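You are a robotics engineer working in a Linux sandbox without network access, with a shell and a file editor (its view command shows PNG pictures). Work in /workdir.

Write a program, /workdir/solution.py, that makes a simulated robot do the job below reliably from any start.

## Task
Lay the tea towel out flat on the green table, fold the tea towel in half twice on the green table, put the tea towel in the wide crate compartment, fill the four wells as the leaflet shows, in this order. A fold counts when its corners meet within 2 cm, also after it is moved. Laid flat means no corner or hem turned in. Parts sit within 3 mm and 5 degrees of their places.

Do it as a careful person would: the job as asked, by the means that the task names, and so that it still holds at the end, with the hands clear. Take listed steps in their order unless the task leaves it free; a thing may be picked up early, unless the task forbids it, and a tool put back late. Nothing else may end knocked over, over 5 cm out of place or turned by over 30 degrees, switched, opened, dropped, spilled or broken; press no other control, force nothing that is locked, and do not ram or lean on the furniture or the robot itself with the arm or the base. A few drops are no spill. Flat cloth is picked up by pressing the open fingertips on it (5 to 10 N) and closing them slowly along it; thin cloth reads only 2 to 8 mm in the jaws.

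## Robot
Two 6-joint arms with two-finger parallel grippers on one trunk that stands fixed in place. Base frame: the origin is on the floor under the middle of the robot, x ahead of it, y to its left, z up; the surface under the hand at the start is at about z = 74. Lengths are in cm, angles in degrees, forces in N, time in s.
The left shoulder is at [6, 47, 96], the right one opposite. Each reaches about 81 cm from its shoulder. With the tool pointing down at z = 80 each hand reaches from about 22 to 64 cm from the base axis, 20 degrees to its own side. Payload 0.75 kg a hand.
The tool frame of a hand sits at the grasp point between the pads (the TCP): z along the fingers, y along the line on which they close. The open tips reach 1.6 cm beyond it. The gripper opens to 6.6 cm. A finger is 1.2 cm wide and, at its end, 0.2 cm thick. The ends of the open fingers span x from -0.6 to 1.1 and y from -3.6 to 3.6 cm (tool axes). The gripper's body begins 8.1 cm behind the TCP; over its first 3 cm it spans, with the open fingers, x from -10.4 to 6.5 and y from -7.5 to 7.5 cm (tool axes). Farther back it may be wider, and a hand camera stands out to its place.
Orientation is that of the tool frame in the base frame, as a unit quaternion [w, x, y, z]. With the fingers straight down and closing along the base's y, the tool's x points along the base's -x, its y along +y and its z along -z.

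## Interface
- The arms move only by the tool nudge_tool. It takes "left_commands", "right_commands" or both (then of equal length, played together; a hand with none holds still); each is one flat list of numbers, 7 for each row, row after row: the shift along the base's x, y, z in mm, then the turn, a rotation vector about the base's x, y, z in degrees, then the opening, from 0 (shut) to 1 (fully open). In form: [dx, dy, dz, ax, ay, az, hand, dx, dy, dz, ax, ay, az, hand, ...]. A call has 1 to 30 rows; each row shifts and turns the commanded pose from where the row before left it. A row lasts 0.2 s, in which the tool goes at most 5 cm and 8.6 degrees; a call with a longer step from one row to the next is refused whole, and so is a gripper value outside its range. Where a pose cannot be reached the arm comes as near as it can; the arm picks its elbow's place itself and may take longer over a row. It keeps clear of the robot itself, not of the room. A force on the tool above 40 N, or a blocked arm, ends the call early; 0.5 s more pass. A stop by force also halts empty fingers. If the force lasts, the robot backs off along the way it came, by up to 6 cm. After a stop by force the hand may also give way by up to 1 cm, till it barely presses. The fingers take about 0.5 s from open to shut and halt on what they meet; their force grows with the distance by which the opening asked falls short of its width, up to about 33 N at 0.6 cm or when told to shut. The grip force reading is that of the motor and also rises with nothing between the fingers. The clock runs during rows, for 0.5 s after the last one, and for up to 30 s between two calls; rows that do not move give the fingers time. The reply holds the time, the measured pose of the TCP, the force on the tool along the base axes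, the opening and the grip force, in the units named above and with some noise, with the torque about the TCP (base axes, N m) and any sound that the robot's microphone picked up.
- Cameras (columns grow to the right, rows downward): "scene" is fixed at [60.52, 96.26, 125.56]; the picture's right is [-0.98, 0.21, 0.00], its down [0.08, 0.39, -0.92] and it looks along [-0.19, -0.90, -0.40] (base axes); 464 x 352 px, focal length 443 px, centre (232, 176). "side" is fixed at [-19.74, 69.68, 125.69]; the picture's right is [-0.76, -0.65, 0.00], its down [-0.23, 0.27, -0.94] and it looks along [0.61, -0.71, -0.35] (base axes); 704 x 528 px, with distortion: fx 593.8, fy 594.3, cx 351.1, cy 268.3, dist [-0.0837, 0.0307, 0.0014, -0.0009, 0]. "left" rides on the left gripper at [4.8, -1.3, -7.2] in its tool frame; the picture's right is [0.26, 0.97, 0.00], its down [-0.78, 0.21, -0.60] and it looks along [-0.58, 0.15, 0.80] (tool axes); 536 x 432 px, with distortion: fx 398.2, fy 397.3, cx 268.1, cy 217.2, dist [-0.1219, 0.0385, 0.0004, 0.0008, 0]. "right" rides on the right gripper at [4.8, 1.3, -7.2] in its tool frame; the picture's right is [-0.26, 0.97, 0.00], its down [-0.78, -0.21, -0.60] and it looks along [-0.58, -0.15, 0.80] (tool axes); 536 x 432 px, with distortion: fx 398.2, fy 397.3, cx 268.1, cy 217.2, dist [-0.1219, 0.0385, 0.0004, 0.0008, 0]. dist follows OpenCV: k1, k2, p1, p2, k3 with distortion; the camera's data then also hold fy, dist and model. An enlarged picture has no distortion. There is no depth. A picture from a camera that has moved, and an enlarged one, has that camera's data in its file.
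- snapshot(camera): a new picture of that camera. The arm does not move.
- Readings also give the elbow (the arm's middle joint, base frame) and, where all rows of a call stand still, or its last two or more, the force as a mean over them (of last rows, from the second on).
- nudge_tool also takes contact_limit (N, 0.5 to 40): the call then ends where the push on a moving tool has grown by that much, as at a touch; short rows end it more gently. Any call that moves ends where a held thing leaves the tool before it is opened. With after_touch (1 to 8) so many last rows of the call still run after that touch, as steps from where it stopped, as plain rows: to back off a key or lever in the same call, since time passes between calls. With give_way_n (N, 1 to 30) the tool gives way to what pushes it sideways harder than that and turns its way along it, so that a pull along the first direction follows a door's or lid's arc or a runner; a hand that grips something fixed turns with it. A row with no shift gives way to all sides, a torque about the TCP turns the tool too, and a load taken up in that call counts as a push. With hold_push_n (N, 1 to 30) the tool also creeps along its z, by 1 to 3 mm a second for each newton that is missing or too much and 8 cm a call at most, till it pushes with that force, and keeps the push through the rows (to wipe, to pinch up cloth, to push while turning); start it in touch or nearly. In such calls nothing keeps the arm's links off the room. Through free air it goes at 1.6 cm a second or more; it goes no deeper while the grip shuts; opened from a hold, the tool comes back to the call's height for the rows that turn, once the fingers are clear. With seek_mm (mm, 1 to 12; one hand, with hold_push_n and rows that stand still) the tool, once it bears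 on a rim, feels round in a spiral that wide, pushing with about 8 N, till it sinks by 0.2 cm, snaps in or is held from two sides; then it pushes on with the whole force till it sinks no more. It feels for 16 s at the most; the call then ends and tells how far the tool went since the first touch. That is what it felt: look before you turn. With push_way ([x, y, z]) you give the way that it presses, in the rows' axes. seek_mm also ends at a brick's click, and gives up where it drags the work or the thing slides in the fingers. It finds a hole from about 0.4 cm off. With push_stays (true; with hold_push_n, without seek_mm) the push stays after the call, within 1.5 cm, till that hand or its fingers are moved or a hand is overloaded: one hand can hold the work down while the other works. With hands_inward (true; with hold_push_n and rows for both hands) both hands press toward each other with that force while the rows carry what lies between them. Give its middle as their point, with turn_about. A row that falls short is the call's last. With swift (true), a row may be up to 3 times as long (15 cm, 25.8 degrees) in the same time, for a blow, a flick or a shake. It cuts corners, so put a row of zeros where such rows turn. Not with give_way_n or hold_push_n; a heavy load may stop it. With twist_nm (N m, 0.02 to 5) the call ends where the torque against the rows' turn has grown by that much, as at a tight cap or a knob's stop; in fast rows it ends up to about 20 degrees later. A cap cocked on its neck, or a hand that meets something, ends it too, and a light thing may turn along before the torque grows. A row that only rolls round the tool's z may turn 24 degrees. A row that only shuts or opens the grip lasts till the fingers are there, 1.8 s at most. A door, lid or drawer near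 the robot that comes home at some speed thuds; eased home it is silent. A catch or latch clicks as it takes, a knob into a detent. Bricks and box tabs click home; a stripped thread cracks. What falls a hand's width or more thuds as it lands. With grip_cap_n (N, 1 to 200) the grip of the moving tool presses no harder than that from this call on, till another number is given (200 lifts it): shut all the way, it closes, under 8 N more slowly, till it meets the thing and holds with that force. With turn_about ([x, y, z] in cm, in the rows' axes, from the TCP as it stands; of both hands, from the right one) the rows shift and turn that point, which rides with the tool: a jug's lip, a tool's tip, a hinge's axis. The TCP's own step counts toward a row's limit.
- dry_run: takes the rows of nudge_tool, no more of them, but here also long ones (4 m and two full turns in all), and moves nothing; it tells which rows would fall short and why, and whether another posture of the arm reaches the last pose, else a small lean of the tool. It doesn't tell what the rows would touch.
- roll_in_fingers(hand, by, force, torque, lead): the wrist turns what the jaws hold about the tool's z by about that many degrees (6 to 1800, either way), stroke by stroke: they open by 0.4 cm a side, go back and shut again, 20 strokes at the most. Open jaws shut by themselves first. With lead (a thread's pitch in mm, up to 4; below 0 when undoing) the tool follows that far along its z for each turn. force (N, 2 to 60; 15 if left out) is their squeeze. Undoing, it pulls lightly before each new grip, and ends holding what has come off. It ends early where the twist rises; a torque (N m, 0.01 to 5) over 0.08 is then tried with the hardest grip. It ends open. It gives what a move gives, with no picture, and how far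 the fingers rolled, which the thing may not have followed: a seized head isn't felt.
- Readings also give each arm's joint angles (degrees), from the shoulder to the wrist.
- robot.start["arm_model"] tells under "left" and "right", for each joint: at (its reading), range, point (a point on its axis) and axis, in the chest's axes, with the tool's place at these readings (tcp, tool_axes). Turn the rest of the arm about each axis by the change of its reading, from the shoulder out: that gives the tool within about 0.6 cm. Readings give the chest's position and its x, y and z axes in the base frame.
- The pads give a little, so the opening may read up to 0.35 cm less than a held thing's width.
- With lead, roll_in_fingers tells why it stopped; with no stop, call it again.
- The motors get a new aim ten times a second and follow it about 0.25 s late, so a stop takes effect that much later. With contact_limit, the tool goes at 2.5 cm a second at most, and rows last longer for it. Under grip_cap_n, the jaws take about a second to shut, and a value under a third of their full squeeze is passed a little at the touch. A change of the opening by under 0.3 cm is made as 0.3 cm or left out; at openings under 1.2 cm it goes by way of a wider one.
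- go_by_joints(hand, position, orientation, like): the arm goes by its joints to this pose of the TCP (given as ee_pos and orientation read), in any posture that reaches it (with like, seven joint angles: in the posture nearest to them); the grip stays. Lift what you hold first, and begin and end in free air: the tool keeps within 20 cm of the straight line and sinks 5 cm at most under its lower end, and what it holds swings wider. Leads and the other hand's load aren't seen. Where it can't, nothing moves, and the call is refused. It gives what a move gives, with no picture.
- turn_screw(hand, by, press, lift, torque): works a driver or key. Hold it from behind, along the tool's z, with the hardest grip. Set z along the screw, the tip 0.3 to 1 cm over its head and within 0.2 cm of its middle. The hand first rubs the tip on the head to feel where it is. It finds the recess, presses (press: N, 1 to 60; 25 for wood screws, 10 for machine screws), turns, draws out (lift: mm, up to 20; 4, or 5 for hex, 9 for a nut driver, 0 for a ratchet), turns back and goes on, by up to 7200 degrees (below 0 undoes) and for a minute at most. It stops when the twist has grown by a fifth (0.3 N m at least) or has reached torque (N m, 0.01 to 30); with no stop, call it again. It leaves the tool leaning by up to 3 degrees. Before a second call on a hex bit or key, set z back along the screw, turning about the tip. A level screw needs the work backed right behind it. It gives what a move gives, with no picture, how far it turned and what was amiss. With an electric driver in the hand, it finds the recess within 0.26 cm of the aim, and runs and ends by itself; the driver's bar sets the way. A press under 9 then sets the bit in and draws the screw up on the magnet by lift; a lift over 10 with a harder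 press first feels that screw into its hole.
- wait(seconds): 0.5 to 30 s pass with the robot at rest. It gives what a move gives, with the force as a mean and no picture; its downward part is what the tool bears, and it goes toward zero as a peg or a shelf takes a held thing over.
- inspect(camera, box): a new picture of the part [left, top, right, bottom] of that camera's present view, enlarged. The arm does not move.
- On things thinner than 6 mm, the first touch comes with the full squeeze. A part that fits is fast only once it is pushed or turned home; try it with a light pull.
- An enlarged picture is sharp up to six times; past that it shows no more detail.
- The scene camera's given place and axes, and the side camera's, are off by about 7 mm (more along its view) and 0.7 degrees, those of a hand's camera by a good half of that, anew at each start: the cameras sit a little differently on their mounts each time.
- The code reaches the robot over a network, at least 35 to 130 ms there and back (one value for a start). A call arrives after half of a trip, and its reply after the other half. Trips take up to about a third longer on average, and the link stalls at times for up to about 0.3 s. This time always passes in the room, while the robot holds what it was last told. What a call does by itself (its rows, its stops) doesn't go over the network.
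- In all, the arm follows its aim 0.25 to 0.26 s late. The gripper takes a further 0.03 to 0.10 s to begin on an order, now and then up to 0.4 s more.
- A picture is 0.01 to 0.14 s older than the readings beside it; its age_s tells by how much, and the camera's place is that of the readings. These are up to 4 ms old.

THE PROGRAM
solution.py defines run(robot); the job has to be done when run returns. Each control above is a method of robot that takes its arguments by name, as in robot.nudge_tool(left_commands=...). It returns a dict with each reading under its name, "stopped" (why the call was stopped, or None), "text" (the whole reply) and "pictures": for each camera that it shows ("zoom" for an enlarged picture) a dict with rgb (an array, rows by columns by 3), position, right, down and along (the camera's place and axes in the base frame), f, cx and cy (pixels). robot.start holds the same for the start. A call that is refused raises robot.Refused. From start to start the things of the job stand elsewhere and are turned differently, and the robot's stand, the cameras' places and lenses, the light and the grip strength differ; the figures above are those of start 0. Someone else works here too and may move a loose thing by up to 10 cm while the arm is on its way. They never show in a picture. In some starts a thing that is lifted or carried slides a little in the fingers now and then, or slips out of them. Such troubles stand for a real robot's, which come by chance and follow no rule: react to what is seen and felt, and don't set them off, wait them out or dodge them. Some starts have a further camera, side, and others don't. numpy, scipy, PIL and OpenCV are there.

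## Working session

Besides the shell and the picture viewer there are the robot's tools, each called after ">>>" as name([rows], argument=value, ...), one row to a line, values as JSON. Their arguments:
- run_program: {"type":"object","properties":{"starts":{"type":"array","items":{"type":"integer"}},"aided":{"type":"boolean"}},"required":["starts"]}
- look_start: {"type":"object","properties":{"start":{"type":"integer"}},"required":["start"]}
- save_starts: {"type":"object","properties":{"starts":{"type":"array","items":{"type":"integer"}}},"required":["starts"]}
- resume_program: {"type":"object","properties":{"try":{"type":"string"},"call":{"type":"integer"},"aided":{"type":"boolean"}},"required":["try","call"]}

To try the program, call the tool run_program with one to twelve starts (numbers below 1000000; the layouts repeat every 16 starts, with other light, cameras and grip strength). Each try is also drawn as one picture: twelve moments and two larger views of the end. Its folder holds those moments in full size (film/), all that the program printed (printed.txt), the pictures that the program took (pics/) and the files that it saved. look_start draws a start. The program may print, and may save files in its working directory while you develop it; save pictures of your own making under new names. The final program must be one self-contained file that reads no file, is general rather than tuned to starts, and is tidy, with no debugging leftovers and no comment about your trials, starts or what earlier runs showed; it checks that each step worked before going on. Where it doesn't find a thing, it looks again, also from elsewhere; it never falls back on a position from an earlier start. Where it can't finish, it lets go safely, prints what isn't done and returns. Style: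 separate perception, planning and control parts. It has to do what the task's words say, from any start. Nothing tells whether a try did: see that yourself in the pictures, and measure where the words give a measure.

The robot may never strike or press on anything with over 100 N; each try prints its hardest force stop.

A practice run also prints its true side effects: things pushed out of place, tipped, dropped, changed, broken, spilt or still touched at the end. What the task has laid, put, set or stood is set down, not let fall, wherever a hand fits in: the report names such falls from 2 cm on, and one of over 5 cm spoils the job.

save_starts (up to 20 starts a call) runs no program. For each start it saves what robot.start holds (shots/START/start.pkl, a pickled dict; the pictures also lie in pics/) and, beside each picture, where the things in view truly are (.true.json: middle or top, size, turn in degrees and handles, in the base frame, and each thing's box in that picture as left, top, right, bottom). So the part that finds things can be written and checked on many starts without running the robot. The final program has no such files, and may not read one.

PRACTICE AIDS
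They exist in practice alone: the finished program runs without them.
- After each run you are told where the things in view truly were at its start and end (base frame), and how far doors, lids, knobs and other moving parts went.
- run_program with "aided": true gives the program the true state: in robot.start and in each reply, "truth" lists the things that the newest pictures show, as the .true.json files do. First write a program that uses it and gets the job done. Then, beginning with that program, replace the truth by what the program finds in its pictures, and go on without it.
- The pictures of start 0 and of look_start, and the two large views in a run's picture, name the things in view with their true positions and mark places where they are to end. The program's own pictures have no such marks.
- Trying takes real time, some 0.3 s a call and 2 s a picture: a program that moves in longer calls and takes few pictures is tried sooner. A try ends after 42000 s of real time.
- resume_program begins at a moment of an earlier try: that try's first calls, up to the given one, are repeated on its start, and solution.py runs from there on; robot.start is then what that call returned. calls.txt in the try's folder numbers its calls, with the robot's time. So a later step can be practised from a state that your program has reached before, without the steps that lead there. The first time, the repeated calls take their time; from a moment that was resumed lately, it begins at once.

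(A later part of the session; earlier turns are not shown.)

>>> run_program(starts=[192,193,194,195,196,197,198,199,200,201,202,203])

```text
start 192: the program ran to its end; ended at 728 s after 406 calls; force stops 0; side effects: none; picture: runs/033_start192/film.png
truly, at the start (base frame, cm): tea towel middle [50.5, -1.8, 75.9], its own corners [[42.8, 6.0, 74.1], [51.4, 5.0, 74.1], [61.1, 6.0, 74.1], [52.5, -19.1, 74.2]], 28% lying open; green table top [54.9, -14.0, 74.0], turned 90.0 degrees; wide crate compartment top [42.0, -40.5, 74.5], turned -90.0 degrees; candle tin middle [71.5, 28.7, 76.8], turned -127.0 degrees; wax melt bar middle [50.0, 11.7, 77.7], turned -149.0 degrees; blue matchbox middle [51.9, 35.8, 76.8], turned 110.0 degrees; small oil bottle middle [39.9, 23.8, 77.8], turned 53.0 degrees; gift crate middle [42.0, -44.0, 75.8], turned -90.0 degrees; leaflet middle [76.6, -42.9, 87.3], turned -89.0 degrees
truly, at the end (base frame, cm): tea towel middle [41.9, -40.6, 75.0], its own corners [[30.8, -47.2, 75.2], [31.3, -47.6, 75.1], [31.2, -47.9, 75.0], [31.0, -47.2, 74.6]], 26% lying open; green table top [54.9, -14.0, 74.0], turned 90.0 degrees; wide crate compartment top [41.3, -40.1, 74.5], turned -90.0 degrees; candle tin middle [51.0, -54.0, 78.2], turned 128.0 degrees; wax melt bar middle [44.1, -54.2, 79.1], turned -90.0 degrees; blue matchbox middle [38.0, -54.2, 78.2], turned -89.0 degrees; small oil bottle middle [31.6, -54.2, 79.2], turned -52.0 degrees; gift crate middle [41.4, -43.6, 75.8], turned -90.0 degrees

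start 193: the program ran to its end; ended at 797 s after 439 calls; force stops 0; side effects: none; picture: runs/033_start193/film.png
truly, at the start (base frame, cm): tea towel middle [45.1, -7.6, 75.8], its own corners [[36.3, -1.5, 74.1], [44.1, -1.4, 74.1], [51.6, 3.2, 74.1], [53.2, -23.7, 74.2]], 29% lying open; green table top [54.9, -19.0, 74.0], turned 90.0 degrees; wide crate compartment top [42.0, -45.5, 74.5], turned -90.0 degrees; candle tin middle [57.5, 0.9, 76.8], turned 67.0 degrees; wax melt bar middle [54.2, 16.1, 77.7], turned 75.0 degrees; blue matchbox middle [39.7, 16.6, 76.8], turned -89.0 degrees; small oil bottle middle [34.4, 24.8, 77.8], turned -76.0 degrees; gift crate middle [42.0, -49.0, 75.8], turned -90.0 degrees; leaflet middle [70.7, -44.4, 87.3], turned -80.0 degrees
truly, at the end (base frame, cm): tea towel middle [41.8, -45.9, 74.9], its own corners [[30.7, -52.4, 75.3], [30.8, -53.1, 75.2], [30.6, -53.3, 75.0], [30.7, -52.6, 74.6]], 26% lying open; green table top [54.9, -19.0, 74.0], turned 90.0 degrees; wide crate compartment top [41.3, -44.8, 74.5], turned -90.0 degrees; candle tin middle [50.9, -58.8, 78.2], turned -106.0 degrees; wax melt bar middle [43.9, -58.9, 79.1], turned -90.0 degrees; blue matchbox middle [37.8, -58.3, 78.8], turned 90.0 degrees; small oil bottle middle [53.7, 36.4, 77.8], turned -48.0 degrees; gift crate middle [41.3, -48.3, 75.8], turned -90.0 degrees; leaflet middle [71.3, -45.0, 87.3], turned -81.0 degrees
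Stopped: the matchbox is not in sight. Not done: put the matchbox in its well, put the oil bottle in its well.

start 194: the program ran to its end; ended at 821 s after 447 calls; force stops 1, the hardest at 47 N; side effects: none; picture: runs/033_start194/film.png
truly, at the start (base frame, cm): tea towel middle [40.2, 4.6, 76.0], its own corners [[38.1, 15.3, 74.1], [43.4, 9.9, 74.1], [56.4, 0.1, 76.7], [33.0, -10.7, 74.3]], 27% lying open; green table top [54.9, -4.0, 74.0], turned 90.0 degrees; wide crate compartment top [42.0, -30.5, 74.5], turned -90.0 degrees; candle tin middle [48.5, 20.3, 76.8], turned 151.0 degrees; wax melt bar middle [69.0, 23.9, 77.7], turned 103.0 degrees; blue matchbox middle [47.5, 49.8, 76.8], turned 152.0 degrees; small oil bottle middle [30.1, 22.2, 77.8], turned -166.0 degrees; gift crate middle [42.0, -34.0, 75.8], turned -90.0 degrees
truly, at the end (base frame, cm): tea towel middle [41.8, -30.9, 74.9], its own corners [[30.5, -37.0, 76.0], [31.3, -37.3, 76.0], [30.4, -37.8, 74.7], [30.8, -37.4, 74.6]], 26% lying open; green table top [54.9, -4.0, 74.0], turned 90.0 degrees; wide crate compartment top [41.5, -29.5, 74.5], turned -91.0 degrees; candle tin middle [51.0, -43.8, 78.2], turned -15.0 degrees; wax melt bar middle [44.0, -43.7, 79.1], turned -91.0 degrees; blue matchbox middle [37.9, -43.7, 78.2], turned 89.0 degrees; small oil bottle middle [31.6, -43.5, 79.2], turned 121.0 degrees; gift crate middle [41.5, -33.0, 75.8], turned -91.0 degrees; leaflet middle [72.6, -39.8, 87.3], turned -85.0 degrees

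start 195: the program ran to its end; ended at 943 s after 490 calls; force stops 0; side effects: none; picture: runs/033_start195/film.png
truly, at the start (base frame, cm): tea towel middle [43.0, 4.9, 75.8], its own corners [[34.0, 12.1, 74.1], [42.1, 11.3, 74.1], [55.5, 14.3, 74.1], [46.7, -12.0, 74.1]], 29% lying open; green table top [54.9, -4.0, 74.0], turned 90.0 degrees; wide crate compartment top [42.0, -30.5, 74.5], turned -90.0 degrees; candle tin middle [43.8, 35.1, 76.8], turned 0.0 degrees; wax melt bar middle [58.6, 25.2, 77.7], turned -157.0 degrees; blue matchbox middle [29.1, 26.2, 76.8], turned 148.0 degrees; small oil bottle middle [48.1, 42.6, 77.8], turned -111.0 degrees
truly, at the end (base frame, cm): tea towel middle [40.9, -30.5, 74.9], its own corners [[30.1, -37.1, 75.1], [30.7, -37.4, 75.0], [29.7, -37.6, 74.8], [29.8, -37.3, 74.6]], 26% lying open; green table top [54.9, -4.0, 74.0], turned 90.0 degrees; wide crate compartment top [40.8, -29.6, 74.5], turned -91.0 degrees; candle tin middle [50.3, -43.8, 78.2], turned -128.0 degrees; wax melt bar middle [43.3, -43.8, 79.1], turned 89.0 degrees; blue matchbox middle [37.2, -43.6, 78.2], turned 89.0 degrees; small oil bottle middle [30.9, -43.6, 79.2], turned 119.0 degrees; gift crate middle [40.8, -33.1, 75.8], turned -91.0 degrees

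start 196: the program ran to its end; ended at 720 s after 409 calls; force stops 0; side effects: none; picture: runs/033_start196/film.png
truly, at the start (base frame, cm): tea towel middle [43.8, -0.6, 75.9], its own corners [[40.7, 9.6, 74.1], [47.0, 5.1, 74.1], [60.6, -2.6, 74.1], [37.7, -12.9, 74.1]], 26% lying open; green table top [55.0, -14.0, 74.0], turned 90.0 degrees; wide crate compartment top [42.0, -40.5, 74.5], turned -90.0 degrees; candle tin middle [64.4, 16.4, 76.8], turned -4.0 degrees; wax melt bar middle [56.0, 16.8, 77.7], turned 164.0 degrees; blue matchbox middle [50.8, 38.8, 76.8], turned 65.0 degrees; small oil bottle middle [30.1, 7.4, 77.8], turned 166.0 degrees; gift crate middle [42.0, -44.0, 75.8], turned -90.0 degrees
truly, at the end (base frame, cm): tea towel middle [41.8, -41.6, 74.9], its own corners [[30.8, -48.1, 75.3], [30.9, -48.6, 74.7], [30.6, -48.3, 74.7], [30.6, -47.9, 74.6]], 26% lying open; green table top [55.0, -14.0, 74.0], turned 90.0 degrees; wide crate compartment top [41.4, -40.0, 74.5], turned -89.0 degrees; candle tin middle [51.2, -54.0, 78.2], turned -4.0 degrees; wax melt bar middle [44.1, -54.0, 79.1], turned -89.0 degrees; blue matchbox middle [38.1, -54.1, 78.2], turned -89.0 degrees; small oil bottle middle [31.7, -54.2, 79.2], turned 43.0 degrees; gift crate middle [41.4, -43.5, 75.8], turned -89.0 degrees; leaflet middle [71.5, -48.3, 87.3], turned -78.0 degrees

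start 197: the program ran to its end; ended at 767 s after 409 calls; force stops 0; side effects: none; picture: runs/033_start197/film.png
truly, at the start (base frame, cm): tea towel middle [46.6, 11.8, 75.9], its own corners [[38.0, 18.8, 74.1], [46.6, 19.0, 74.1], [59.8, 20.1, 76.7], [50.5, -5.8, 74.1]], 28% lying open; green table top [54.9, -4.0, 74.0], turned 90.0 degrees; wide crate compartment top [42.0, -30.5, 74.5], turned -90.0 degrees; candle tin middle [59.0, 48.4, 76.8], turned -82.0 degrees; wax melt bar middle [28.0, 35.3, 77.7], turned -161.0 degrees; blue matchbox middle [40.6, 21.9, 76.8], turned -156.0 degrees; small oil bottle middle [34.4, 40.6, 77.8], turned -174.0 degrees; gift crate middle [42.0, -34.0, 75.8], turned -90.0 degrees
truly, at the end (base frame, cm): tea towel middle [42.6, -30.3, 74.8], its own corners [[31.5, -36.6, 75.0], [31.7, -37.1, 74.9], [30.9, -37.3, 74.8], [31.3, -37.2, 74.6]], 26% lying open; green table top [54.9, -4.0, 74.0], turned 90.0 degrees; wide crate compartment top [42.7, -28.9, 74.5], turned -91.0 degrees; candle tin middle [52.2, -43.1, 78.2], turned 99.0 degrees; wax melt bar middle [45.1, -43.0, 79.1], turned 88.0 degrees; blue matchbox middle [38.3, -44.3, 80.4], turned 90.0 degrees; small oil bottle middle [53.3, 43.4, 77.8], turned -158.0 degrees; gift crate middle [42.7, -32.4, 75.8], turned -91.0 degrees; leaflet middle [73.3, -38.4, 87.3], turned -97.0 degrees
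Stopped: there is no way to move the matchbox. Not done: put the matchbox in its well, put the oil bottle in its well.

start 198: the program ran to its end; ended at 1061 s after 571 calls; force stops 0; side effects: none; picture: runs/033_start198/film.png
truly, at the start (base frame, cm): tea towel middle [41.2, -7.5, 76.1], its own corners [[38.7, 3.1, 74.1], [44.6, -3.3, 74.1], [57.5, -8.8, 74.1], [32.8, -22.6, 74.1]], 29% lying open; green table top [54.9, -14.0, 74.0], turned 90.0 degrees; wide crate compartment top [42.0, -40.5, 74.5], turned -90.0 degrees; candle tin middle [32.9, 11.3, 76.8], turned 174.0 degrees; wax melt bar middle [48.1, 15.2, 77.7], turned 45.0 degrees; blue matchbox middle [60.3, 23.0, 76.8], turned -25.0 degrees; small oil bottle middle [54.2, 32.1, 77.8], turned -123.0 degrees; gift crate middle [42.0, -44.0, 75.8], turned -90.0 degrees
truly, at the end (base frame, cm): tea towel middle [41.4, -41.3, 74.9], its own corners [[30.6, -47.6, 76.4], [30.9, -48.2, 76.5], [30.4, -48.4, 75.9], [31.6, -46.9, 75.5]], 27% lying open; green table top [54.9, -14.0, 74.0], turned 90.0 degrees; wide crate compartment top [41.5, -40.1, 74.5], turned -89.0 degrees; candle tin middle [51.5, -53.9, 78.2], turned 88.0 degrees; wax melt bar middle [44.4, -54.1, 79.1], turned 91.0 degrees; blue matchbox middle [38.3, -54.2, 78.2], turned 91.0 degrees; small oil bottle middle [32.0, -54.3, 79.2], turned 116.0 degrees; gift crate middle [41.5, -43.6, 75.8], turned -89.0 degrees; leaflet middle [72.0, -43.5, 87.3], turned -94.0 degrees

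start 199: the program ran to its end; ended at 908 s after 478 calls; force stops 0; side effects: none; picture: runs/033_start199/film.png
truly, at the start (base frame, cm): tea towel middle [49.7, 1.8, 76.2], its own corners [[46.1, 12.2, 74.1], [52.5, 6.7, 74.1], [59.0, 3.2, 75.4], [42.0, -9.7, 74.1]], 24% lying open; green table top [54.9, -14.0, 74.0], turned 90.0 degrees; wide crate compartment top [42.0, -40.5, 74.5], turned -90.0 degrees; candle tin middle [39.1, 13.1, 76.8], turned 41.0 degrees; wax melt bar middle [36.2, 33.6, 77.7], turned 130.0 degrees; blue matchbox middle [31.3, 22.7, 76.8], turned -164.0 degrees; small oil bottle middle [69.1, 20.7, 77.8], turned -74.0 degrees
truly, at the end (base frame, cm): tea towel middle [41.4, -40.2, 75.0], its own corners [[30.3, -45.7, 75.0], [30.8, -46.2, 74.9], [29.5, -46.1, 74.8], [30.0, -45.5, 74.6]], 26% lying open; green table top [54.9, -14.0, 74.0], turned 90.0 degrees; wide crate compartment top [41.9, -38.6, 74.5], turned -93.0 degrees; candle tin middle [50.8, -53.2, 78.2], turned -57.0 degrees; wax melt bar middle [43.7, -52.8, 79.1], turned -93.0 degrees; blue matchbox middle [38.2, -54.3, 80.4], turned -90.0 degrees; small oil bottle middle [54.6, 33.2, 77.8], turned -40.0 degrees; gift crate middle [41.7, -42.1, 75.8], turned -93.0 degrees; leaflet middle [74.8, -44.9, 87.3], turned -91.0 degrees
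Stopped: the matchbox is not in sight. Not done: put the matchbox in its well, put the oil bottle in its well.

start 200: the program ran to its end; ended at 632 s after 342 calls; force stops 0; side effects: none; picture: runs/033_start200/film.png
truly, at the start (base frame, cm): tea towel middle [48.6, -6.6, 75.7], its own corners [[40.3, 0.0, 74.1], [48.1, -0.4, 74.1], [61.2, 1.8, 76.7], [50.5, -23.8, 74.2]], 28% lying open; green table top [60.0, -19.0, 74.0], turned 90.0 degrees; wide crate compartment top [47.0, -45.5, 74.5], turned -90.0 degrees; candle tin middle [47.1, 8.4, 76.8], turned -145.0 degrees; wax melt bar middle [55.4, 18.1, 77.7], turned -61.0 degrees; blue matchbox middle [30.5, 5.1, 76.8], turned 28.0 degrees; small oil bottle middle [57.6, 25.7, 77.8], turned -165.0 degrees
truly, at the end (base frame, cm): tea towel middle [47.1, -46.4, 74.9], its own corners [[36.5, -53.2, 75.5], [37.6, -53.3, 75.4], [36.0, -53.5, 74.7], [35.8, -53.1, 74.6]], 26% lying open; green table top [60.0, -19.0, 74.0], turned 90.0 degrees; wide crate compartment top [46.8, -45.2, 74.5], turned -89.0 degrees; candle tin middle [56.1, -58.8, 79.4], turned 105.0 degrees; wax melt bar middle [56.1, 36.2, 77.7], turned -15.0 degrees; blue matchbox middle [65.5, 25.3, 76.8], turned 60.0 degrees; small oil bottle middle [57.6, 25.7, 77.8], turned -165.0 degrees; gift crate middle [46.9, -48.7, 75.8], turned -89.0 degrees
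Stopped: the candle tin is not in sight. Not done: put the candle tin in its well, put the wax melt bar in its well, put the matchbox in its well, put the oil bottle in its well.

start 201: the program ran to its end; ended at 1013 s after 507 calls; force stops 0; side effects: none; picture: runs/033_start201/film.png
truly, at the start (base frame, cm): tea towel middle [44.6, -1.0, 75.9], its own corners [[40.7, 9.2, 74.1], [46.7, 5.4, 74.1], [59.8, 1.9, 74.1], [38.5, -13.9, 74.1]], 25% lying open; green table top [55.0, -14.0, 74.0], turned 90.0 degrees; wide crate compartment top [42.0, -40.5, 74.5], turned -90.0 degrees; candle tin middle [51.6, 21.7, 76.8], turned -177.0 degrees; wax melt bar middle [44.8, 36.1, 77.7], turned 108.0 degrees; blue matchbox middle [31.3, 6.9, 76.8], turned 66.0 degrees; small oil bottle middle [27.1, 30.3, 77.8], turned 178.0 degrees; gift crate middle [42.0, -44.0, 75.8], turned -90.0 degrees; leaflet middle [71.6, -34.4, 87.3], turned -88.0 degrees
truly, at the end (base frame, cm): tea towel middle [41.0, -40.4, 74.9], its own corners [[29.2, -46.0, 75.4], [29.4, -46.4, 75.2], [29.2, -46.3, 74.7], [29.2, -45.8, 74.6]], 26% lying open; green table top [55.0, -14.0, 74.0], turned 90.0 degrees; wide crate compartment top [41.0, -38.9, 74.5], turned -95.0 degrees; candle tin middle [49.4, -53.8, 78.2], turned 13.0 degrees; wax melt bar middle [42.3, -53.3, 79.1], turned -94.0 degrees; blue matchbox middle [36.3, -52.7, 78.2], turned -95.0 degrees; small oil bottle middle [29.9, -52.1, 79.2], turned 101.0 degrees; gift crate middle [40.7, -42.4, 75.8], turned -95.0 degrees; leaflet middle [71.6, -34.4, 87.3], turned -88.0 degrees

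start 202: the program ran to its end; ended at 757 s after 405 calls; force stops 0; side effects: none; picture: runs/033_start202/film.png
truly, at the start (base frame, cm): tea towel middle [52.2, -3.0, 76.0], its own corners [[44.2, 4.8, 74.1], [53.2, 3.2, 74.1], [62.9, 4.0, 74.1], [55.2, -19.0, 74.2]], 25% lying open; green table top [54.9, -14.0, 74.0], turned 90.0 degrees; wide crate compartment top [42.0, -40.5, 74.5], turned -90.0 degrees; candle tin middle [47.9, 34.7, 76.8], turned -151.0 degrees; wax melt bar middle [49.2, 20.3, 77.7], turned -132.0 degrees; blue matchbox middle [60.8, 35.5, 76.8], turned -52.0 degrees; small oil bottle middle [26.5, 8.3, 77.8], turned -20.0 degrees
truly, at the end (base frame, cm): tea towel middle [40.6, -41.2, 75.0], its own corners [[30.0, -47.5, 75.2], [30.2, -48.1, 75.1], [29.9, -48.6, 75.0], [29.6, -47.6, 74.6]], 26% lying open; green table top [54.9, -14.0, 74.0], turned 90.0 degrees; wide crate compartment top [40.8, -39.9, 74.5], turned -90.0 degrees; candle tin middle [50.4, -53.9, 78.2], turned 87.0 degrees; wax melt bar middle [44.0, -53.3, 81.3], turned -90.0 degrees; blue matchbox middle [60.8, 35.5, 76.8], turned -52.0 degrees; small oil bottle middle [66.0, 41.2, 77.8], turned 130.0 degrees; gift crate middle [40.8, -43.4, 75.8], turned -90.0 degrees
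Stopped: the wax melt bar is not in sight. Not done: put the wax melt bar in its well, put the matchbox in its well, put the oil bottle in its well.

start 203: the program ran to its end; ended at 1231 s after 694 calls; force stops 0; side effects: none; picture: runs/033_start203/film.png
truly, at the start (base frame, cm): tea towel middle [44.9, -1.6, 75.9], its own corners [[39.0, 8.2, 74.1], [46.6, 3.1, 74.1], [61.6, 2.0, 74.1], [45.6, -18.2, 74.2]], 28% lying open; green table top [54.9, -14.0, 74.0], turned 90.0 degrees; wide crate compartment top [42.0, -40.5, 74.5], turned -90.0 degrees; candle tin middle [68.4, 16.6, 76.8], turned 47.0 degrees; wax melt bar middle [49.0, 26.2, 77.7], turned -43.0 degrees; blue matchbox middle [38.3, 23.4, 76.8], turned 172.0 degrees; small oil bottle middle [23.5, 27.4, 77.8], turned 97.0 degrees
truly, at the end (base frame, cm): tea towel middle [41.7, -40.3, 75.2], its own corners [[29.8, -45.6, 75.4], [31.6, -46.6, 76.9], [29.7, -46.5, 74.7], [30.8, -47.0, 75.3]], 25% lying open; green table top [54.9, -14.0, 74.0], turned 90.0 degrees; wide crate compartment top [42.0, -39.7, 74.5], turned -91.0 degrees; candle tin middle [51.4, -53.8, 78.2], turned 16.0 degrees; wax melt bar middle [44.4, -53.9, 79.1], turned 89.0 degrees; blue matchbox middle [38.1, -54.4, 80.4], turned -89.0 degrees; small oil bottle middle [64.9, 29.9, 75.6], turned 44.0 degrees; gift crate middle [41.9, -43.2, 75.8], turned -91.0 degrees
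Stopped: the matchbox is not in sight. Not done: put the matchbox in its well, put the oil bottle in its well.
```

```bash
cd /workdir/runs; ls 033_start200; ls 033_start200/pics | tail -3; head -c 600 033_start200/calls.txt; echo; grep -n "seek" 033_start*/calls.txt | cut -c1-330 | head -40
```

```text
calls.txt
film
film.png
pics
printed.txt
solution.py
384_left.png
385_right.json
385_right.png
1 2.6 s nudge_tool
2 2.6 s snapshot
3 2.7 s snapshot
4 4.9 s nudge_tool
5 5.0 s snapshot
6 5.0 s snapshot
7 7.4 s nudge_tool
8 7.5 s snapshot
9 7.5 s snapshot
10 11.2 s nudge_tool
11 11.2 s snapshot
12 11.3 s snapshot
13 14.5 s nudge_tool
14 14.5 s snapshot
15 14.6 s snapshot
16 17.2 s nudge_tool
17 17.2 s snapshot
18 17.3 s snapshot
19 19.7 s nudge_tool
20 19.8 s snapshot
21 19.8 s snapshot
22 22.4 s nudge_tool
23 22.5 s snapshot
24 22.5 s snapshot
25 24.8 s nudge_tool
26 24.9 s snapshot
27 24.9 s snapshot
28 27.1 s nudge_tool
29 27.2 s snapshot
30 27.2 s snapshot
31 35.6 s nudge_tool
32 35.6
```

```bash
cd /workdir/runs; for s in 200 202 193 197 199 203; do echo "== $s"; python3 - <<EOF
L=[l.split() for l in open('033_start$s/calls.txt')]
t=[float(l[1]) for l in L]
o=[]
for i in range(len(L)-62,len(L)):
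    o.append(('%s:%.1f'%(L[i][0],t[i]-t[i-1]) if L[i][3]=='nudge_tool' else 'S'))
print(' '.join(o))
EOF
done; ls 033_start200/pics | grep png | tail -24 | tr '\n' ' '; cat ../dev/devkit.py | head -60
```

```text
== 200
281:5.0 S 283:1.3 284:1.0 285:1.0 286:1.1 287:1.6 288:1.4 289:18.7 290:1.6 S 292:1.4 293:1.0 294:1.0 295:0.9 296:1.6 297:1.1 298:16.9 299:1.6 S 301:1.5 302:1.0 303:0.9 304:1.0 305:1.6 306:1.1 307:6.8 308:1.6 S 310:1.3 311:0.9 312:1.0 313:1.6 314:1.3 315:10.3 316:1.8 S 318:1.6 319:1.0 320:1.0 321:0.9 322:1.6 323:1.4 324:1.5 325:1.2 326:4.4 S 328:1.5 S 330:5.3 S S 333:2.2 S S 336:2.1 S S 339:2.8 S S 342:4.0
== 202
344:1.4 345:0.9 346:1.0 347:1.0 348:1.5 349:1.4 350:18.6 351:1.6 S 353:1.6 354:0.9 355:1.0 356:1.0 357:1.6 358:1.4 359:18.1 360:1.6 S 362:1.5 363:1.0 364:0.9 365:1.0 366:1.6 367:1.4 368:18.3 369:1.6 S 371:1.5 372:1.0 373:1.0 374:1.0 375:1.5 376:1.4 377:1.6 378:19.0 379:1.7 S 381:1.6 382:1.0 383:0.9 384:1.0 385:1.6 386:1.3 387:2.3 388:1.1 389:6.7 S 391:1.4 S 393:4.9 S S 396:2.3 S S 399:2.2 S S 402:2.9 S S 405:3.7
== 193
378:6.6 S 380:4.2 S 382:1.4 383:1.6 384:2.3 385:1.0 386:1.0 387:3.7 388:1.4 389:1.8 390:1.1 391:4.0 S 393:5.7 S 395:1.4 396:1.0 397:0.9 398:1.4 399:2.4 400:0.9 401:1.4 402:6.6 403:1.6 S 405:1.3 406:1.0 407:1.0 408:1.0 409:1.6 410:1.3 411:18.4 412:1.6 S 414:1.5 415:1.0 416:1.1 417:0.9 418:1.6 419:1.2 420:11.0 421:1.3 422:1.2 423:6.6 S 425:1.4 S 427:5.3 S S 430:2.2 S S 433:2.2 S S 436:2.8 S S 439:3.8
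== 197
348:4.8 S 350:1.5 351:1.0 352:1.5 353:2.4 354:1.1 355:1.5 356:4.1 S 358:1.4 359:1.0 360:1.1 361:1.0 362:1.6 363:1.5 364:18.2 365:1.6 S 367:1.6 368:1.0 369:1.1 370:1.0 371:2.1 372:1.5 373:18.2 374:1.6 S 376:1.5 377:1.1 378:1.0 379:1.0 380:1.6 381:1.5 382:18.4 383:1.6 S 385:1.4 386:1.1 387:1.0 388:1.0 389:1.7 390:1.4 391:1.5 392:1.0 393:1.8 S 395:1.4 S 397:4.3 S S 400:2.2 S S 403:2.3 S S 406:2.9 S S 409:3.9
== 199
S 418:1.5 419:1.1 420:1.0 421:1.0 422:1.6 423:1.4 424:13.6 425:1.6 S 427:1.7 428:1.1 429:1.0 430:1.6 431:1.4 432:18.4 433:1.8 S 435:1.5 436:1.1 437:1.0 438:1.1 439:1.6 440:1.5 441:18.4 442:1.7 S 444:1.6 445:1.0 446:1.0 447:1.0 448:1.7 449:1.4 450:18.4 451:1.6 S 453:1.7 454:1.0 455:1.0 456:1.0 457:1.6 458:1.4 459:2.1 460:1.2 461:6.8 462:0.8 S 464:1.7 S 466:4.9 S S 469:2.2 S S 472:2.2 S S 475:2.8 S S 478:3.9
== 203
633:1.6 634:1.0 635:1.0 636:1.0 637:1.6 638:1.4 639:18.0 640:1.6 S 642:1.5 643:1.0 644:1.0 645:1.0 646:1.6 647:1.2 648:18.2 649:1.6 S 651:1.8 652:0.9 653:1.0 654:1.0 655:1.6 656:1.4 657:18.6 658:1.6 S 660:1.6 661:1.0 662:1.0 663:1.0 664:1.6 665:1.4 666:18.2 667:1.5 S 669:1.4 670:0.9 671:1.1 672:1.0 673:1.5 674:1.5 675:1.3 676:1.3 677:6.7 678:0.8 S 680:1.4 S 682:4.9 S S 685:2.3 S S 688:2.4 S S 691:2.9 S S 694:3.9
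243_right.png 256_right.png 276_left.png 278_left.png 280_right.png 295_right.png 298_left.png 311_right.png 314_right.png 323_right.png 333_right.png 342_right.png 352_right.png 361_right.png 371_right.png 373_right.png 375_left.png 376_right.png 378_left.png 379_right.png 381_left.png 382_right.png 384_left.png 385_right.png 

# ---- development only
import pickle, time, os, sys, traceback
np.set_printoptions(precision=2, suppress=True, linewidth=200)
T0 = time.time(); np.set_printoptions(legacy='1.25')
class Tap:
    def __init__(s, robot):
        s.robot = robot; s.start = robot.start; s.Refused = robot.Refused; s.log = [('start', {}, robot.start)]
        s.truth = {t['name']: t for t in robot.start.get('truth', [])}; s.out = open('dev.txt', 'w'); s.t = robot.start.get('t', 0); s.n = 0
    def say(s, *a):
        print('[%d %.0fs %.0fr]' % (s.n, s.t, time.time() - T0), *a, file=s.out, flush=True)
    def __getattr__(s, name):
        def call(**kw):
            r = getattr(s.robot, name)(**kw); s.n += 1
            s.log.append((name, kw, r)); s.t = r.get('t', s.t)
            for t in r.get('truth', []): s.truth[t['name']] = t
            odd = [(k + ': ' + str(r[k]))[:130] for k in r if not k.startswith(('left_', 'right_', 'chest', 'left joints', 'right joints', 'stops so', 'stopped in')) and k not in ('t', 'text', 'pictures', 'truth', 'taken', 'head pan, tilt') and r[k] is not None]
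            if odd and name != 'inspect': s.say('NOTE', name, odd)
            return r
        return call
    def save(s):
        pickle.dump(s.log, open('log.pkl', 'wb'))
def report(g, tag=''):
    for h in HANDS:
        a, b = g.pose(h), g.target(h)
        g.robot.say(tag, h[0], a.p, 'err', a.p - b.p, turn_vector(a.R @ b.R.T).round(1), 'F', g.force(h), 'op', g.opening(h), g.reading[h + '_finger_force'])
def practice(robot):
    tap = Tap(robot)
    try:
        main(tap)
    except BaseException:
        print(traceback.format_exc()[-250:]); tap.say(traceback.format_exc())
    tap.save()
```

```bash
cd /workdir/runs; for s in $(seq 192 203); do python3 - <<EOF
L=[l.split() for l in open('033_start$s/calls.txt')]
t=[float(l[1]) for l in L]
d=[0]+[b-a for a,b in zip(t,t[1:])]
# attempts: snapshot, then short moves with a 1.4-1.7 s lag
o=[]
for i in range(len(L)-260,len(L)-8):
    if L[i][3]=='snapshot' and L[i-1][3]=='nudge_tool' and 1.2<=d[i+1]<=1.9 and .85<=d[i+2]<=1.15 and L[i+2][3]=='nudge_tool':
        j=i+1
        while L[j][3]=='nudge_tool' and j<len(L)-1: j+=1
        o.append('%d[%s]'%(i+1,' '.join('%.1f'%x for x in d[i+2:j] if x>1.15)))
print($s,' '.join(o))
EOF
done; cd ../dev; python3 w5.py 028 | cut -c1-220 | tail -70
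```

```text
192 262[1.6 1.8 4.2 1.4 1.4 1.2 4.0] 277[1.3 2.0 1.4 4.8] 286[1.6 1.4 1.6 4.4] 298[1.5 2.6 1.9 3.9 2.4 1.6 1.2 3.8] 313[1.5 2.4 1.4 6.6 1.6] 323[1.5 1.4 1.6 1.2 6.6] 335[1.6 2.4 1.8 4.0 2.4 1.4 1.2 3.8] 350[1.4 2.4 1.4 6.6 1.6] 360[1.6 1.4 2.4 6.6] 372[1.7 2.6 3.6 1.4 1.6 1.2 4.0] 387[1.6 2.6 1.4 4.6] 395[1.6 1.3 2.0 1.2 4.4]
193 299[1.5 1.8 1.8 4.2 2.3 1.6 1.2 4.2] 314[1.3 2.0 1.3 5.0] 323[1.7 1.3 1.6 4.4] 335[1.5 2.4 3.4 1.4 1.7 1.3 3.8] 350[1.6 2.3 1.4 6.6 1.6] 360[1.6 1.2 18.3 1.6] 369[1.6 1.3 1.4 1.2 6.6] 394[1.4 2.4 1.4 6.6 1.6] 404[1.6 1.3 18.4 1.6] 413[1.6 1.2 11.0 1.3 1.2 6.6]
194 305[1.6 1.8 1.9 5.2 2.4 2.1 1.2 4.0] 320[1.4 2.1 1.4 4.2] 329[2.1 1.4 1.6 1.3 4.0] 341[1.2 1.6 2.2 4.4 1.4 1.8 1.3 3.8] 356[1.2 1.6 2.4 1.4 4.1] 365[1.6 1.4 1.4 1.2 1.6] 377[1.6 2.6 4.5 1.4 1.6 1.2 3.9] 391[1.4 2.5 1.4 4.0] 399[1.6 1.5 16.6 2.0 1.2 1.8] 412[1.8 2.4 4.4 1.4 1.7 1.2 4.0] 427[1.6 2.6 1.4 3.9] 436[1.6 1.5 1.6 1.2 3.5]
195 267[1.6 2.2 4.5 1.4 1.6 3.9] 281[1.4 1.7 1.4 4.2] 290[1.5 1.4 18.6 1.5] 299[1.6 1.4 1.6 1.2 3.9] 311[1.5 2.6 1.9 4.8 2.3 1.4 1.4 3.8] 326[1.6 2.4 1.4 4.0] 335[1.6 1.3 18.6 1.6] 344[1.5 1.4 18.4 1.6] 353[1.5 1.2 18.4 1.5] 362[1.6 1.2 18.4 1.5] 371[1.6 18.4 1.6] 380[1.6 1.4 15.4 1.6 6.5 1.4 3.0] 400[1.6 2.3 1.4 3.8] 409[1.6 1.4 1.3 1.2 1.7] 421[1.6 2.4 4.7 1.4 1.8 3.9] 436[1.4 2.4 1.4 3.8] 445[1.6 1.4 1.8 1.8] 457[1.7 2.5 4.4 1.4 1.5 1.2 4.5] 472[1.5 2.6 1.4 3.8] 481[1.6 1.4 2.0 1.2 3.3]
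196 269[1.5 1.8 1.8 4.0 2.4 1.5 1.2 3.9] 284[1.3 1.8 1.3 4.8] 293[1.6 1.3 4.6 1.6 1.2 4.4] 305[1.6 2.1 3.6 1.3 1.8 3.9] 320[1.5 2.2 1.4 6.6 1.5] 330[1.6 1.4 1.3 1.2 6.6] 342[1.6 2.3 4.0 1.4 1.3 1.2 3.8] 357[1.3 2.2 1.4 4.8] 366[1.6 1.3 1.6 6.5] 389[1.6 2.4 1.3 4.4] 398[1.6 1.3 1.6 1.2 4.2]
197 251[1.6 1.9 1.9 1.8 2.4 3.3] 265[1.6 2.0 1.8 4.7 2.4 1.7 1.2 4.0] 279[1.4 2.1 1.4 4.1] 288[1.7 1.4 2.1 1.2 3.8] 300[1.6 2.5 4.5 1.4 1.8 1.4 3.9] 322[1.6 1.4 1.4 1.3 1.6] 334[1.7 2.6 4.8 1.5 1.8 3.9] 349[1.5 2.4 1.5 4.1] 357[1.6 1.5 18.2 1.6] 366[2.1 1.5 18.2 1.6] 375[1.6 1.5 18.4 1.6] 384[1.7 1.4 1.5 1.8]
198 422[1.6 1.8 3.8 1.4 2.5 4.1] 444[1.6 1.4 18.5 1.6] 453[1.6 1.4 8.2 1.6 1.2 4.4] 466[1.6 2.4 1.8 4.0 2.4 1.8 1.2 3.9] 480[1.6 2.5 1.4 6.8 1.6] 490[1.6 1.4 1.4 1.2 6.6] 502[1.6 2.6 4.0 1.4 1.8 1.2 3.8] 517[1.4 2.5 1.5 6.6 1.5] 527[1.6 1.4 1.8 6.7] 553[1.6 2.4 1.5 4.6] 562[1.6 1.4 1.6 1.2 4.2]
199 296[1.8 2.1 3.8 1.4 2.5 1.2 4.2] 311[1.5 1.6 1.4 4.7] 320[1.7 1.4 1.6 1.2 4.5] 332[1.6 2.2 2.3 1.6 2.4] 346[1.7 2.0 1.8 4.1 2.4 1.8 1.2 3.9] 361[1.6 2.7 1.4 6.9 1.6] 371[1.6 1.4 1.5 1.2 6.6] 383[1.6 2.4 1.9 4.0 2.4 2.1 1.2 3.8] 398[1.4 2.4 1.5 6.6 1.6] 408[1.6 1.4 18.2 1.7] 417[1.6 1.4 13.6 1.6] 426[1.6 1.4 18.4 1.8] 434[1.6 1.5 18.4 1.7] 443[1.7 1.4 18.4 1.6] 452[1.6 1.4 2.1 1.2 6.8]
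200 258[1.6 1.8 2.0 3.8 2.4 1.6 4.0] 273[1.4 1.7 1.4 5.0] 282[1.6 1.4 18.7 1.6] 291[1.6 16.9 1.6] 300[1.6 6.8 1.6] 309[1.6 1.3 10.3 1.8] 317[1.6 1.4 1.5 1.2 4.4]
201 299[1.4 1.8 1.7 4.8] 307[1.6 1.4 1.7 1.2 4.4] 332[1.6 2.4 1.4 6.9 1.6] 342[1.7 1.4 18.4 1.6] 350[1.6 1.4 1.4 1.2 6.6] 362[1.6 2.4 3.8 1.4 2.3 3.9] 376[1.4 2.7 1.4 6.7 1.6] 386[1.6 1.4 18.4 1.7] 395[1.6 1.4 16.5 1.6] 404[1.6 1.5 18.4 1.6] 413[1.6 1.4 18.2 1.6] 422[1.6 1.2 18.2 1.6] 431[1.6 1.4 18.4 1.6 6.6 3.1 2.0 1.2 3.2] 451[1.4 2.6 1.5 6.6 1.6] 461[1.6 1.4 1.4 1.3 6.6] 474[1.9 2.4 4.0 1.4 2.0 1.2 4.2] 488[1.6 2.4 1.4 4.5] 497[1.6 1.4 1.6 1.2 4.0]
202 284[1.6 1.8 1.8 4.0 2.4 1.6 4.0] 299[1.3 1.8 1.4 4.5] 308[1.6 1.4 2.4 1.2 4.3] 318[1.6 2.0 3.6 1.4 1.8 3.8] 333[1.6 2.2 1.4 6.6 1.6] 343[1.5 1.4 18.6 1.6] 352[1.6 1.4 18.1 1.6] 361[1.6 1.4 18.3 1.6] 370[1.5 1.4 1.6 19.0 1.7] 380[1.6 1.3 2.3 6.7]
203 531[1.7 2.0 1.8 4.0 2.4 1.6 1.2 3.9] 546[1.4 2.0 1.4 4.8] 555[1.6 1.4 1.6 1.2 4.4] 567[1.5 2.4 1.8 4.0 2.5 1.7 1.3 3.8] 590[1.6 1.4 1.4 1.2 6.6] 600[1.5 2.6 3.6 1.4 1.6 1.2 3.8] 623[1.5 1.4 18.4 1.6] 632[1.6 1.4 18.0 1.6] 641[1.6 1.2 18.2 1.6] 650[1.6 1.4 18.6 1.6] 659[1.6 1.4 18.2 1.5] 668[1.5 1.5 1.3 1.3 6.7]
028_start178 candle off [ 0.02 -0.02] err [ 0.09  0.06  0.02] t0 |[ 0.09  0.03  0.16] dF  2.7 |[ 0.03  0.02  0.18] dF  3.3 -> 78.2 0
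028_start178 wax me off [ 0.07 -0.20] err [ 0.10 -0.00  0.01] t1 |[ 0.02  0.19 -0.01] dF  2.0 |[ 0.06  0.19 -0.10] dF  1.0 -> 79.1 0
028_start178 matchb off [-0.08 -0.39] err [-0.06  0.10 -0.08] t2 |[ 0.29  0.09  0.49] dF 13.3
028_start178 matchb off [-0.08 -0.49] err [ 0.12 -0.17 -0.15] t1 |[ 0.36  0.21  0.41] dF 12.0
028_start178 matchb off [-0.08 -0.39] err [-0.07 -0.07 -0.15] t1 |[ 0.21  0.08  0.47] dF 18.0
028_start178 matchb off [ 0.52 -0.19] err [ 0.07 -0.05  0.04] t2 |[ 0.35 -0.24  0.78] dF 18.5
028_start178 matchb off [ 0.12  0.11] err [ 0.02  0.03  0.02] t2 |[ 0.22 -0.01  0.56] dF 14.9
028_start178 matchb off [-0.08 -0.59] err [-0.04 -0.04  0.03] t2 |[ 0.09  0.25  0.47] dF 14.8
028_start178 matchb off [ 0.12 -0.39] err [ 0.06 -0.12  0.08] t1 |[ 0.39  0.01  0.70] dF 20.0
028_start178 matchb off [-0.48 -0.29] err [-0.21 -0.08 -0.18] t1 |[ 0.12 -0.04  0.45] dF 15.3
028_start178 matchb off [-0.08 -0.49] err [ 0.10  0.11  0.08] t3 |[ 0.15  0.09  0.37] dF 22.2
028_start178 matchb off [ 0.12 -0.49] err [-0.06  0.10  0.01] t3 |[-0.10  0.32  0.20] dF 15.4
028_start178 matchb off [ 0.42  0.31] err [ 0.20  0.09  0.01] t1 |[-0.10 -0.12  0.26] dF 10.5
028_start178 matchb off [ 0.12 -0.69] err [-0.03  0.06  0.02] t1 |[-0.01  0.03  0.44] dF 20.3
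028_start178 matchb off [-0.18 -0.29] err [-0.00  0.08  0.03] t2 |[ 0.05  0.46  0.25] dF 16.7
028_start178 matchb off [-0.38 -0.09] err [-0.11 -0.01 -0.15] t0 |[ 0.33 -0.01  0.69] dF 14.5
028_start178 matchb off [-0.08  0.01] err [-0.10  0.06  0.08] t1 |[ 0.32 -0.01  0.80] dF 21.7
028_start178 matchb off [ 0.32 -0.09] err [-0.01 -0.02  0.02] t1 |[ 0.07  0.01  0.69] dF 15.1
028_start178 matchb off [ 0.02  0.31] err [-0.03  0.03  0.03] t1 |[ 0.39  0.01  0.62] dF 21.9
028_start178 matchb off [-0.08 -0.39] err [-0.11  0.09 -0.12] t1 |[ 0.06  0.68  0.35] dF 10.4
028_start178 matchb off [-0.18 -0.29] err [ 0.02  0.08 -0.09] t2 |[ 0.20  0.16  0.43] dF 12.0
028_start178 matchb off [-0.58 -0.39] err [-0.14 -0.03 -0.13] t2 |[ 0.36  0.09  0.45] dF 11.8
028_start178 matchb off [-0.18 -0.19] err [-0.20 -0.03 -0.14] t1 |[ 0.25 -0.03  0.68] dF 18.0
028_start178 matchb off [ 0.02 -0.39] err [-0.03  0.04  0.06] t3 |[-0.07  0.21  0.47] dF  9.7
028_start178 matchb off [-0.28 -0.09] err [-0.23 -0.02 -0.06] t2 |[ 0.01  0.17 -0.05] dF  1.4 |[ 0.02  0.17 -0.16] dF  0.6 -> 78.2 0
028_start180 candle off [-0.11 -0.08] err [-0.21 -0.08 -0.18] t1 |[ 0.31 -0.01  0.66] dF  6.7
028_start180 candle off [-0.41  0.02] err [ 0.03 -0.06  0.01] t1 |[ 0.49 -0.08  0.66] dF  7.2
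028_start180 candle off [-0.21 -0.08] err [ 0.10 -0.18  0.06] t1 |[ 0.14 -0.09  0.12] dF  1.6 |[ 0.18 -0.08  0.05] dF  1.3 -> 78.2 0
028_start180 wax me off [-0.07 -0.11] err [-0.01 -0.01 -0.04] t0 |[ 0.05  0.00  0.04] dF  5.7 |[ 0.05  0.02 -0.03] dF  5.7 -> 79.1 0
028_start180 matchb off [ 0.28 -0.11] err [ 0.26 -0.18  0.23] t3 |[-0.00 -0.06  0.01] dF  6.8 |[-0.05 -0.03  0.00] dF  6.2 -> 78.2 0
028_start180 oil bo off [ 0.13 -0.32] err [ 0.11 -0.06  0.01] t0 |[ 0.02  0.04  0.01] dF  0.7 |[-0.02  0.09  0.20] dF 11.2 -> 79.2 0
028_start181 candle off [ 0.12 -0.02] err [ 0.15 -0.04  0.05] t1 |[-0.02 -0.05  0.05] dF  0.5 |[ 0.09 -0.04  0.10] dF  3.6 -> 78.2 0
028_start181 wax me off [ 0.07  0.00] err [-0.01  0.15 -0.14] t1 |[ 0.14  0.19  0.40] dF  7.7
028_start181 wax me off [-0.13 -0.10] err [-0.02  0.00 -0.01] t1 |[ 0.16 -0.03  0.04] dF  1.6 |[ 0.11 -0.05  0.14] dF  1.3 -> 79.1 0
028_start181 matchb off [ 0.02 -0.29] err [ 0.00 -0.11 -0.06] t2 |[ 0.08 -0.05  0.12] dF  3.1 |[-0.02 -0.06  0.08] dF  3.7 -> 78.2 0
028_start181 oil bo off [ 0.16 -0.08] err [ 0.16 -0.02  0.00] t1 |[-0.08  0.05  0.06] dF  3.3 |[-0.16  0.04  0.09] dF 10.0 -> 79.2 0
028_start182 candle off [ 0.02 -0.22] err [ 0.06 -0.16 -0.12] t0 |[ 0.02 -0.04  0.06] dF  2.2 |[ 0.02 -0.04  0.14] dF  2.5 -> 78.2 0
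028_start182 wax me off [ 0.07  0.00] err [ 0.03  0.18  0.01] t1 |[ 0.06  0.11  0.12] dF -0.1 |[-0.01  0.12  0.15] dF -0.7 -> 79.1 0
028_start182 matchb off [-0.08  0.01] err [ 0.04  0.03 -0.11] t1 |[ 0.06  0.03  0.03] dF -0.8 |[ 0.12  0.02  0.06] dF -0.4 -> 78.2 0
028_start182 oil bo off [-0.24 -0.08] err [ 0.03  0.01  0.04] t2 |[ 0.07  0.02 -0.05] dF  5.6 |[ 0.04  0.02 -0.03] dF  5.8 -> 79.2 0
028_start184 candle off [ 0.10 -0.05] err [-0.04  0.13  0.02] t0 |[ 0.34  0.05  0.57] dF  8.2
028_start184 candle off [-0.10 -0.05] err [ 0.09 -0.01  0.06] t2 |[ 0.19 -0.04  0.25] dF  3.5 |[ 0.14 -0.03  0.14] dF  2.9 -> 78.2 0
028_start184 wax me off [ 0.15 -0.15] err [ 0.04  0.09  0.01] t0 |[ 0.15  0.06  0.48] dF 12.5
028_start184 wax me off [-0.45  0.05] err [-0.25  0.21 -0.23] t1 |[ 0.14  0.11  0.23] dF  3.8 |[ 0.13  0.12  0.20] dF  2.4 -> 79.1 0
028_start184 matchb off [ 0.10 -0.05] err [ 0.01  0.03 -0.06] t1 |[ 0.17 -0.01  0.48] dF  8.4
028_start184 matchb off [-0.30  0.05] err [-0.11  0.13 -0.11] t1 |[ 0.17  0.13  0.08] dF  1.2 |[ 0.17  0.11  0.12] dF  1.5 -> 78.2 0
028_start184 oil bo off [-0.05 -0.25] err [-0.13  0.13 -0.18] t1 |[ 0.05  0.02  0.05] dF  1.5 |[-0.05  0.02  0.08] dF  2.2 -> 79.2 0
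028_start185 candle off [ 0.00 -0.15] err [ 0.02 -0.07  0.10] t2 |[ 0.18  0.05  0.31] dF 12.2
028_start185 candle off [-0.10  0.05] err [ 0.20 -0.10  0.07] t2 |[ 0.30 -0.12  0.31] dF  3.4 |[ 0.28 -0.12  0.37] dF  3.9 -> 78.2 0
028_start185 wax me off [ 0.05 -0.05] err [-0.08 -0.03 -0.08] t0 |[ 0.03  0.01 -0.03] dF  1.9 |[ 0.11 -0.01  0.01] dF  1.6 -> 79.1 0
028_start185 matchb off [ 0.10  0.15] err [ 0.03  0.13 -0.15] t1 |[ 0.45 -0.04  0.60] dF 14.2
028_start185 matchb off [-0.30  0.05] err [-0.06  0.14 -0.08] t1 |[ 0.18  0.06  0.11] dF  1.2 |[ 0.21 -0.01 -0.01] dF  1.5 -> 78.2 0
028_start185 oil bo off [-0.05 -0.15] err [ 0.02  0.03  0.01] t1 |[-0.01  0.14 -0.03] dF  6.1 |[-0.08  0.13 -0.05] dF  9.0 -> 79.2 0
028_start187 candle off [ 0.22  0.18] err [ 0.00  0.02  0.10] t0 |[ 0.02 -0.07  0.06] dF  4.9 |[ 0.02 -0.10  0.19] dF  9.6 -> 78.2 0
028_start187 wax me off [ 0.17  0.00] err [-0.05  0.02 -0.07] t1 |[-0.08  0.09 -0.17] dF  0.8 |[-0.15  0.10 -0.16] dF  2.9 -> 79.1 0
028_start187 matchb off [ 0.22  0.01] err [-0.01  0.03  0.03] t0 |[ 0.10 -0.05  0.51] dF 19.7
028_start187 matchb off [-0.08  0.01] err [ 0.03 -0.01  0.01] t1 |[ 0.07  0.01  0.02] dF  0.6 |[ 0.09 -0.02  0.05] dF  0.7 -> 78.2 0
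028_start187 oil bo off [-0.04  0.02] err [-0.14  0.14 -0.05] t2 |[-0.03  0.06 -0.12] dF  0.5 |[-0.05  0.05  0.11] dF 12.5 -> 79.2 0
028_start190 candle off [ 0.10 -0.05] err [ 0.07 -0.12  0.08] t3 |[ 0.03 -0.18  0.09] dF  2.0 |[ 0.06 -0.19  0.12] dF  1.4 -> 78.2 0
028_start190 wax me off [ 0.25  0.15] err [ 0.05 -0.10  0.02] t3 |[ 0.13 -0.19  0.54] dF  9.1
028_start190 wax me off [-0.05  0.35] err [ 0.02  0.12  0.01] t3 |[ 0.26  0.06  0.51] dF  9.6
028_start190 wax me off [ 0.25  0.25] err [ 0.05  0.09 -0.08] t1 |[ 0.13 -0.03  0.37] dF 10.7
028_start190 wax me off [ 0.65  0.15] err [ 0.17 -0.01  0.05] t0 |[ 0.12 -0.02  0.47] dF 12.5
028_start190 wax me off [ 0.25  0.55] err [-0.03  0.08  0.00] t1 |[ 0.09  0.12  0.38] dF 10.4
028_start190 wax me off [ 0.15 -0.25] err [-0.00 -0.07  0.26] t1 |[ 0.12 -0.02  0.44] dF 11.1
028_start190 wax me off [-0.05 -0.25] err [-0.17 -0.09 -0.08] t1 |[-0.02  0.05 -0.06] dF  2.6 |[-0.08  0.08 -0.02] dF  3.0 -> 79.1 0
028_start191 candle off [ 0.00 -0.15] err [ 0.02 -0.06  0.26] t0 |[ 0.01 -0.08  0.31] dF  5.0 |[ 0.09 -0.06  0.41] dF  5.6 -> 78.2 0
028_start191 wax me off [-0.15 -0.15] err [-0.05 -0.01 -0.00] t0 |[ 0.06  0.03  0.05] dF -1.7 |[ 0.05  0.05 -0.01] dF -0.4 -> 79.1 0
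028_start191 matchb off [-0.10  0.05] err [-0.01  0.00 -0.05] t1 |[ 0.12  0.05  0.13] dF  4.5 |[ 0.18  0.07  0.18] dF  3.6 -> 78.2 0
028_start191 oil bo off [-0.35  0.05] err [ 0.10  0.05  0.02] t2 |[ 0.21  0.09 -0.04] dF  3.2 |[ 0.23  0.11  0.02] dF  3.6 -> 79.2 0
```

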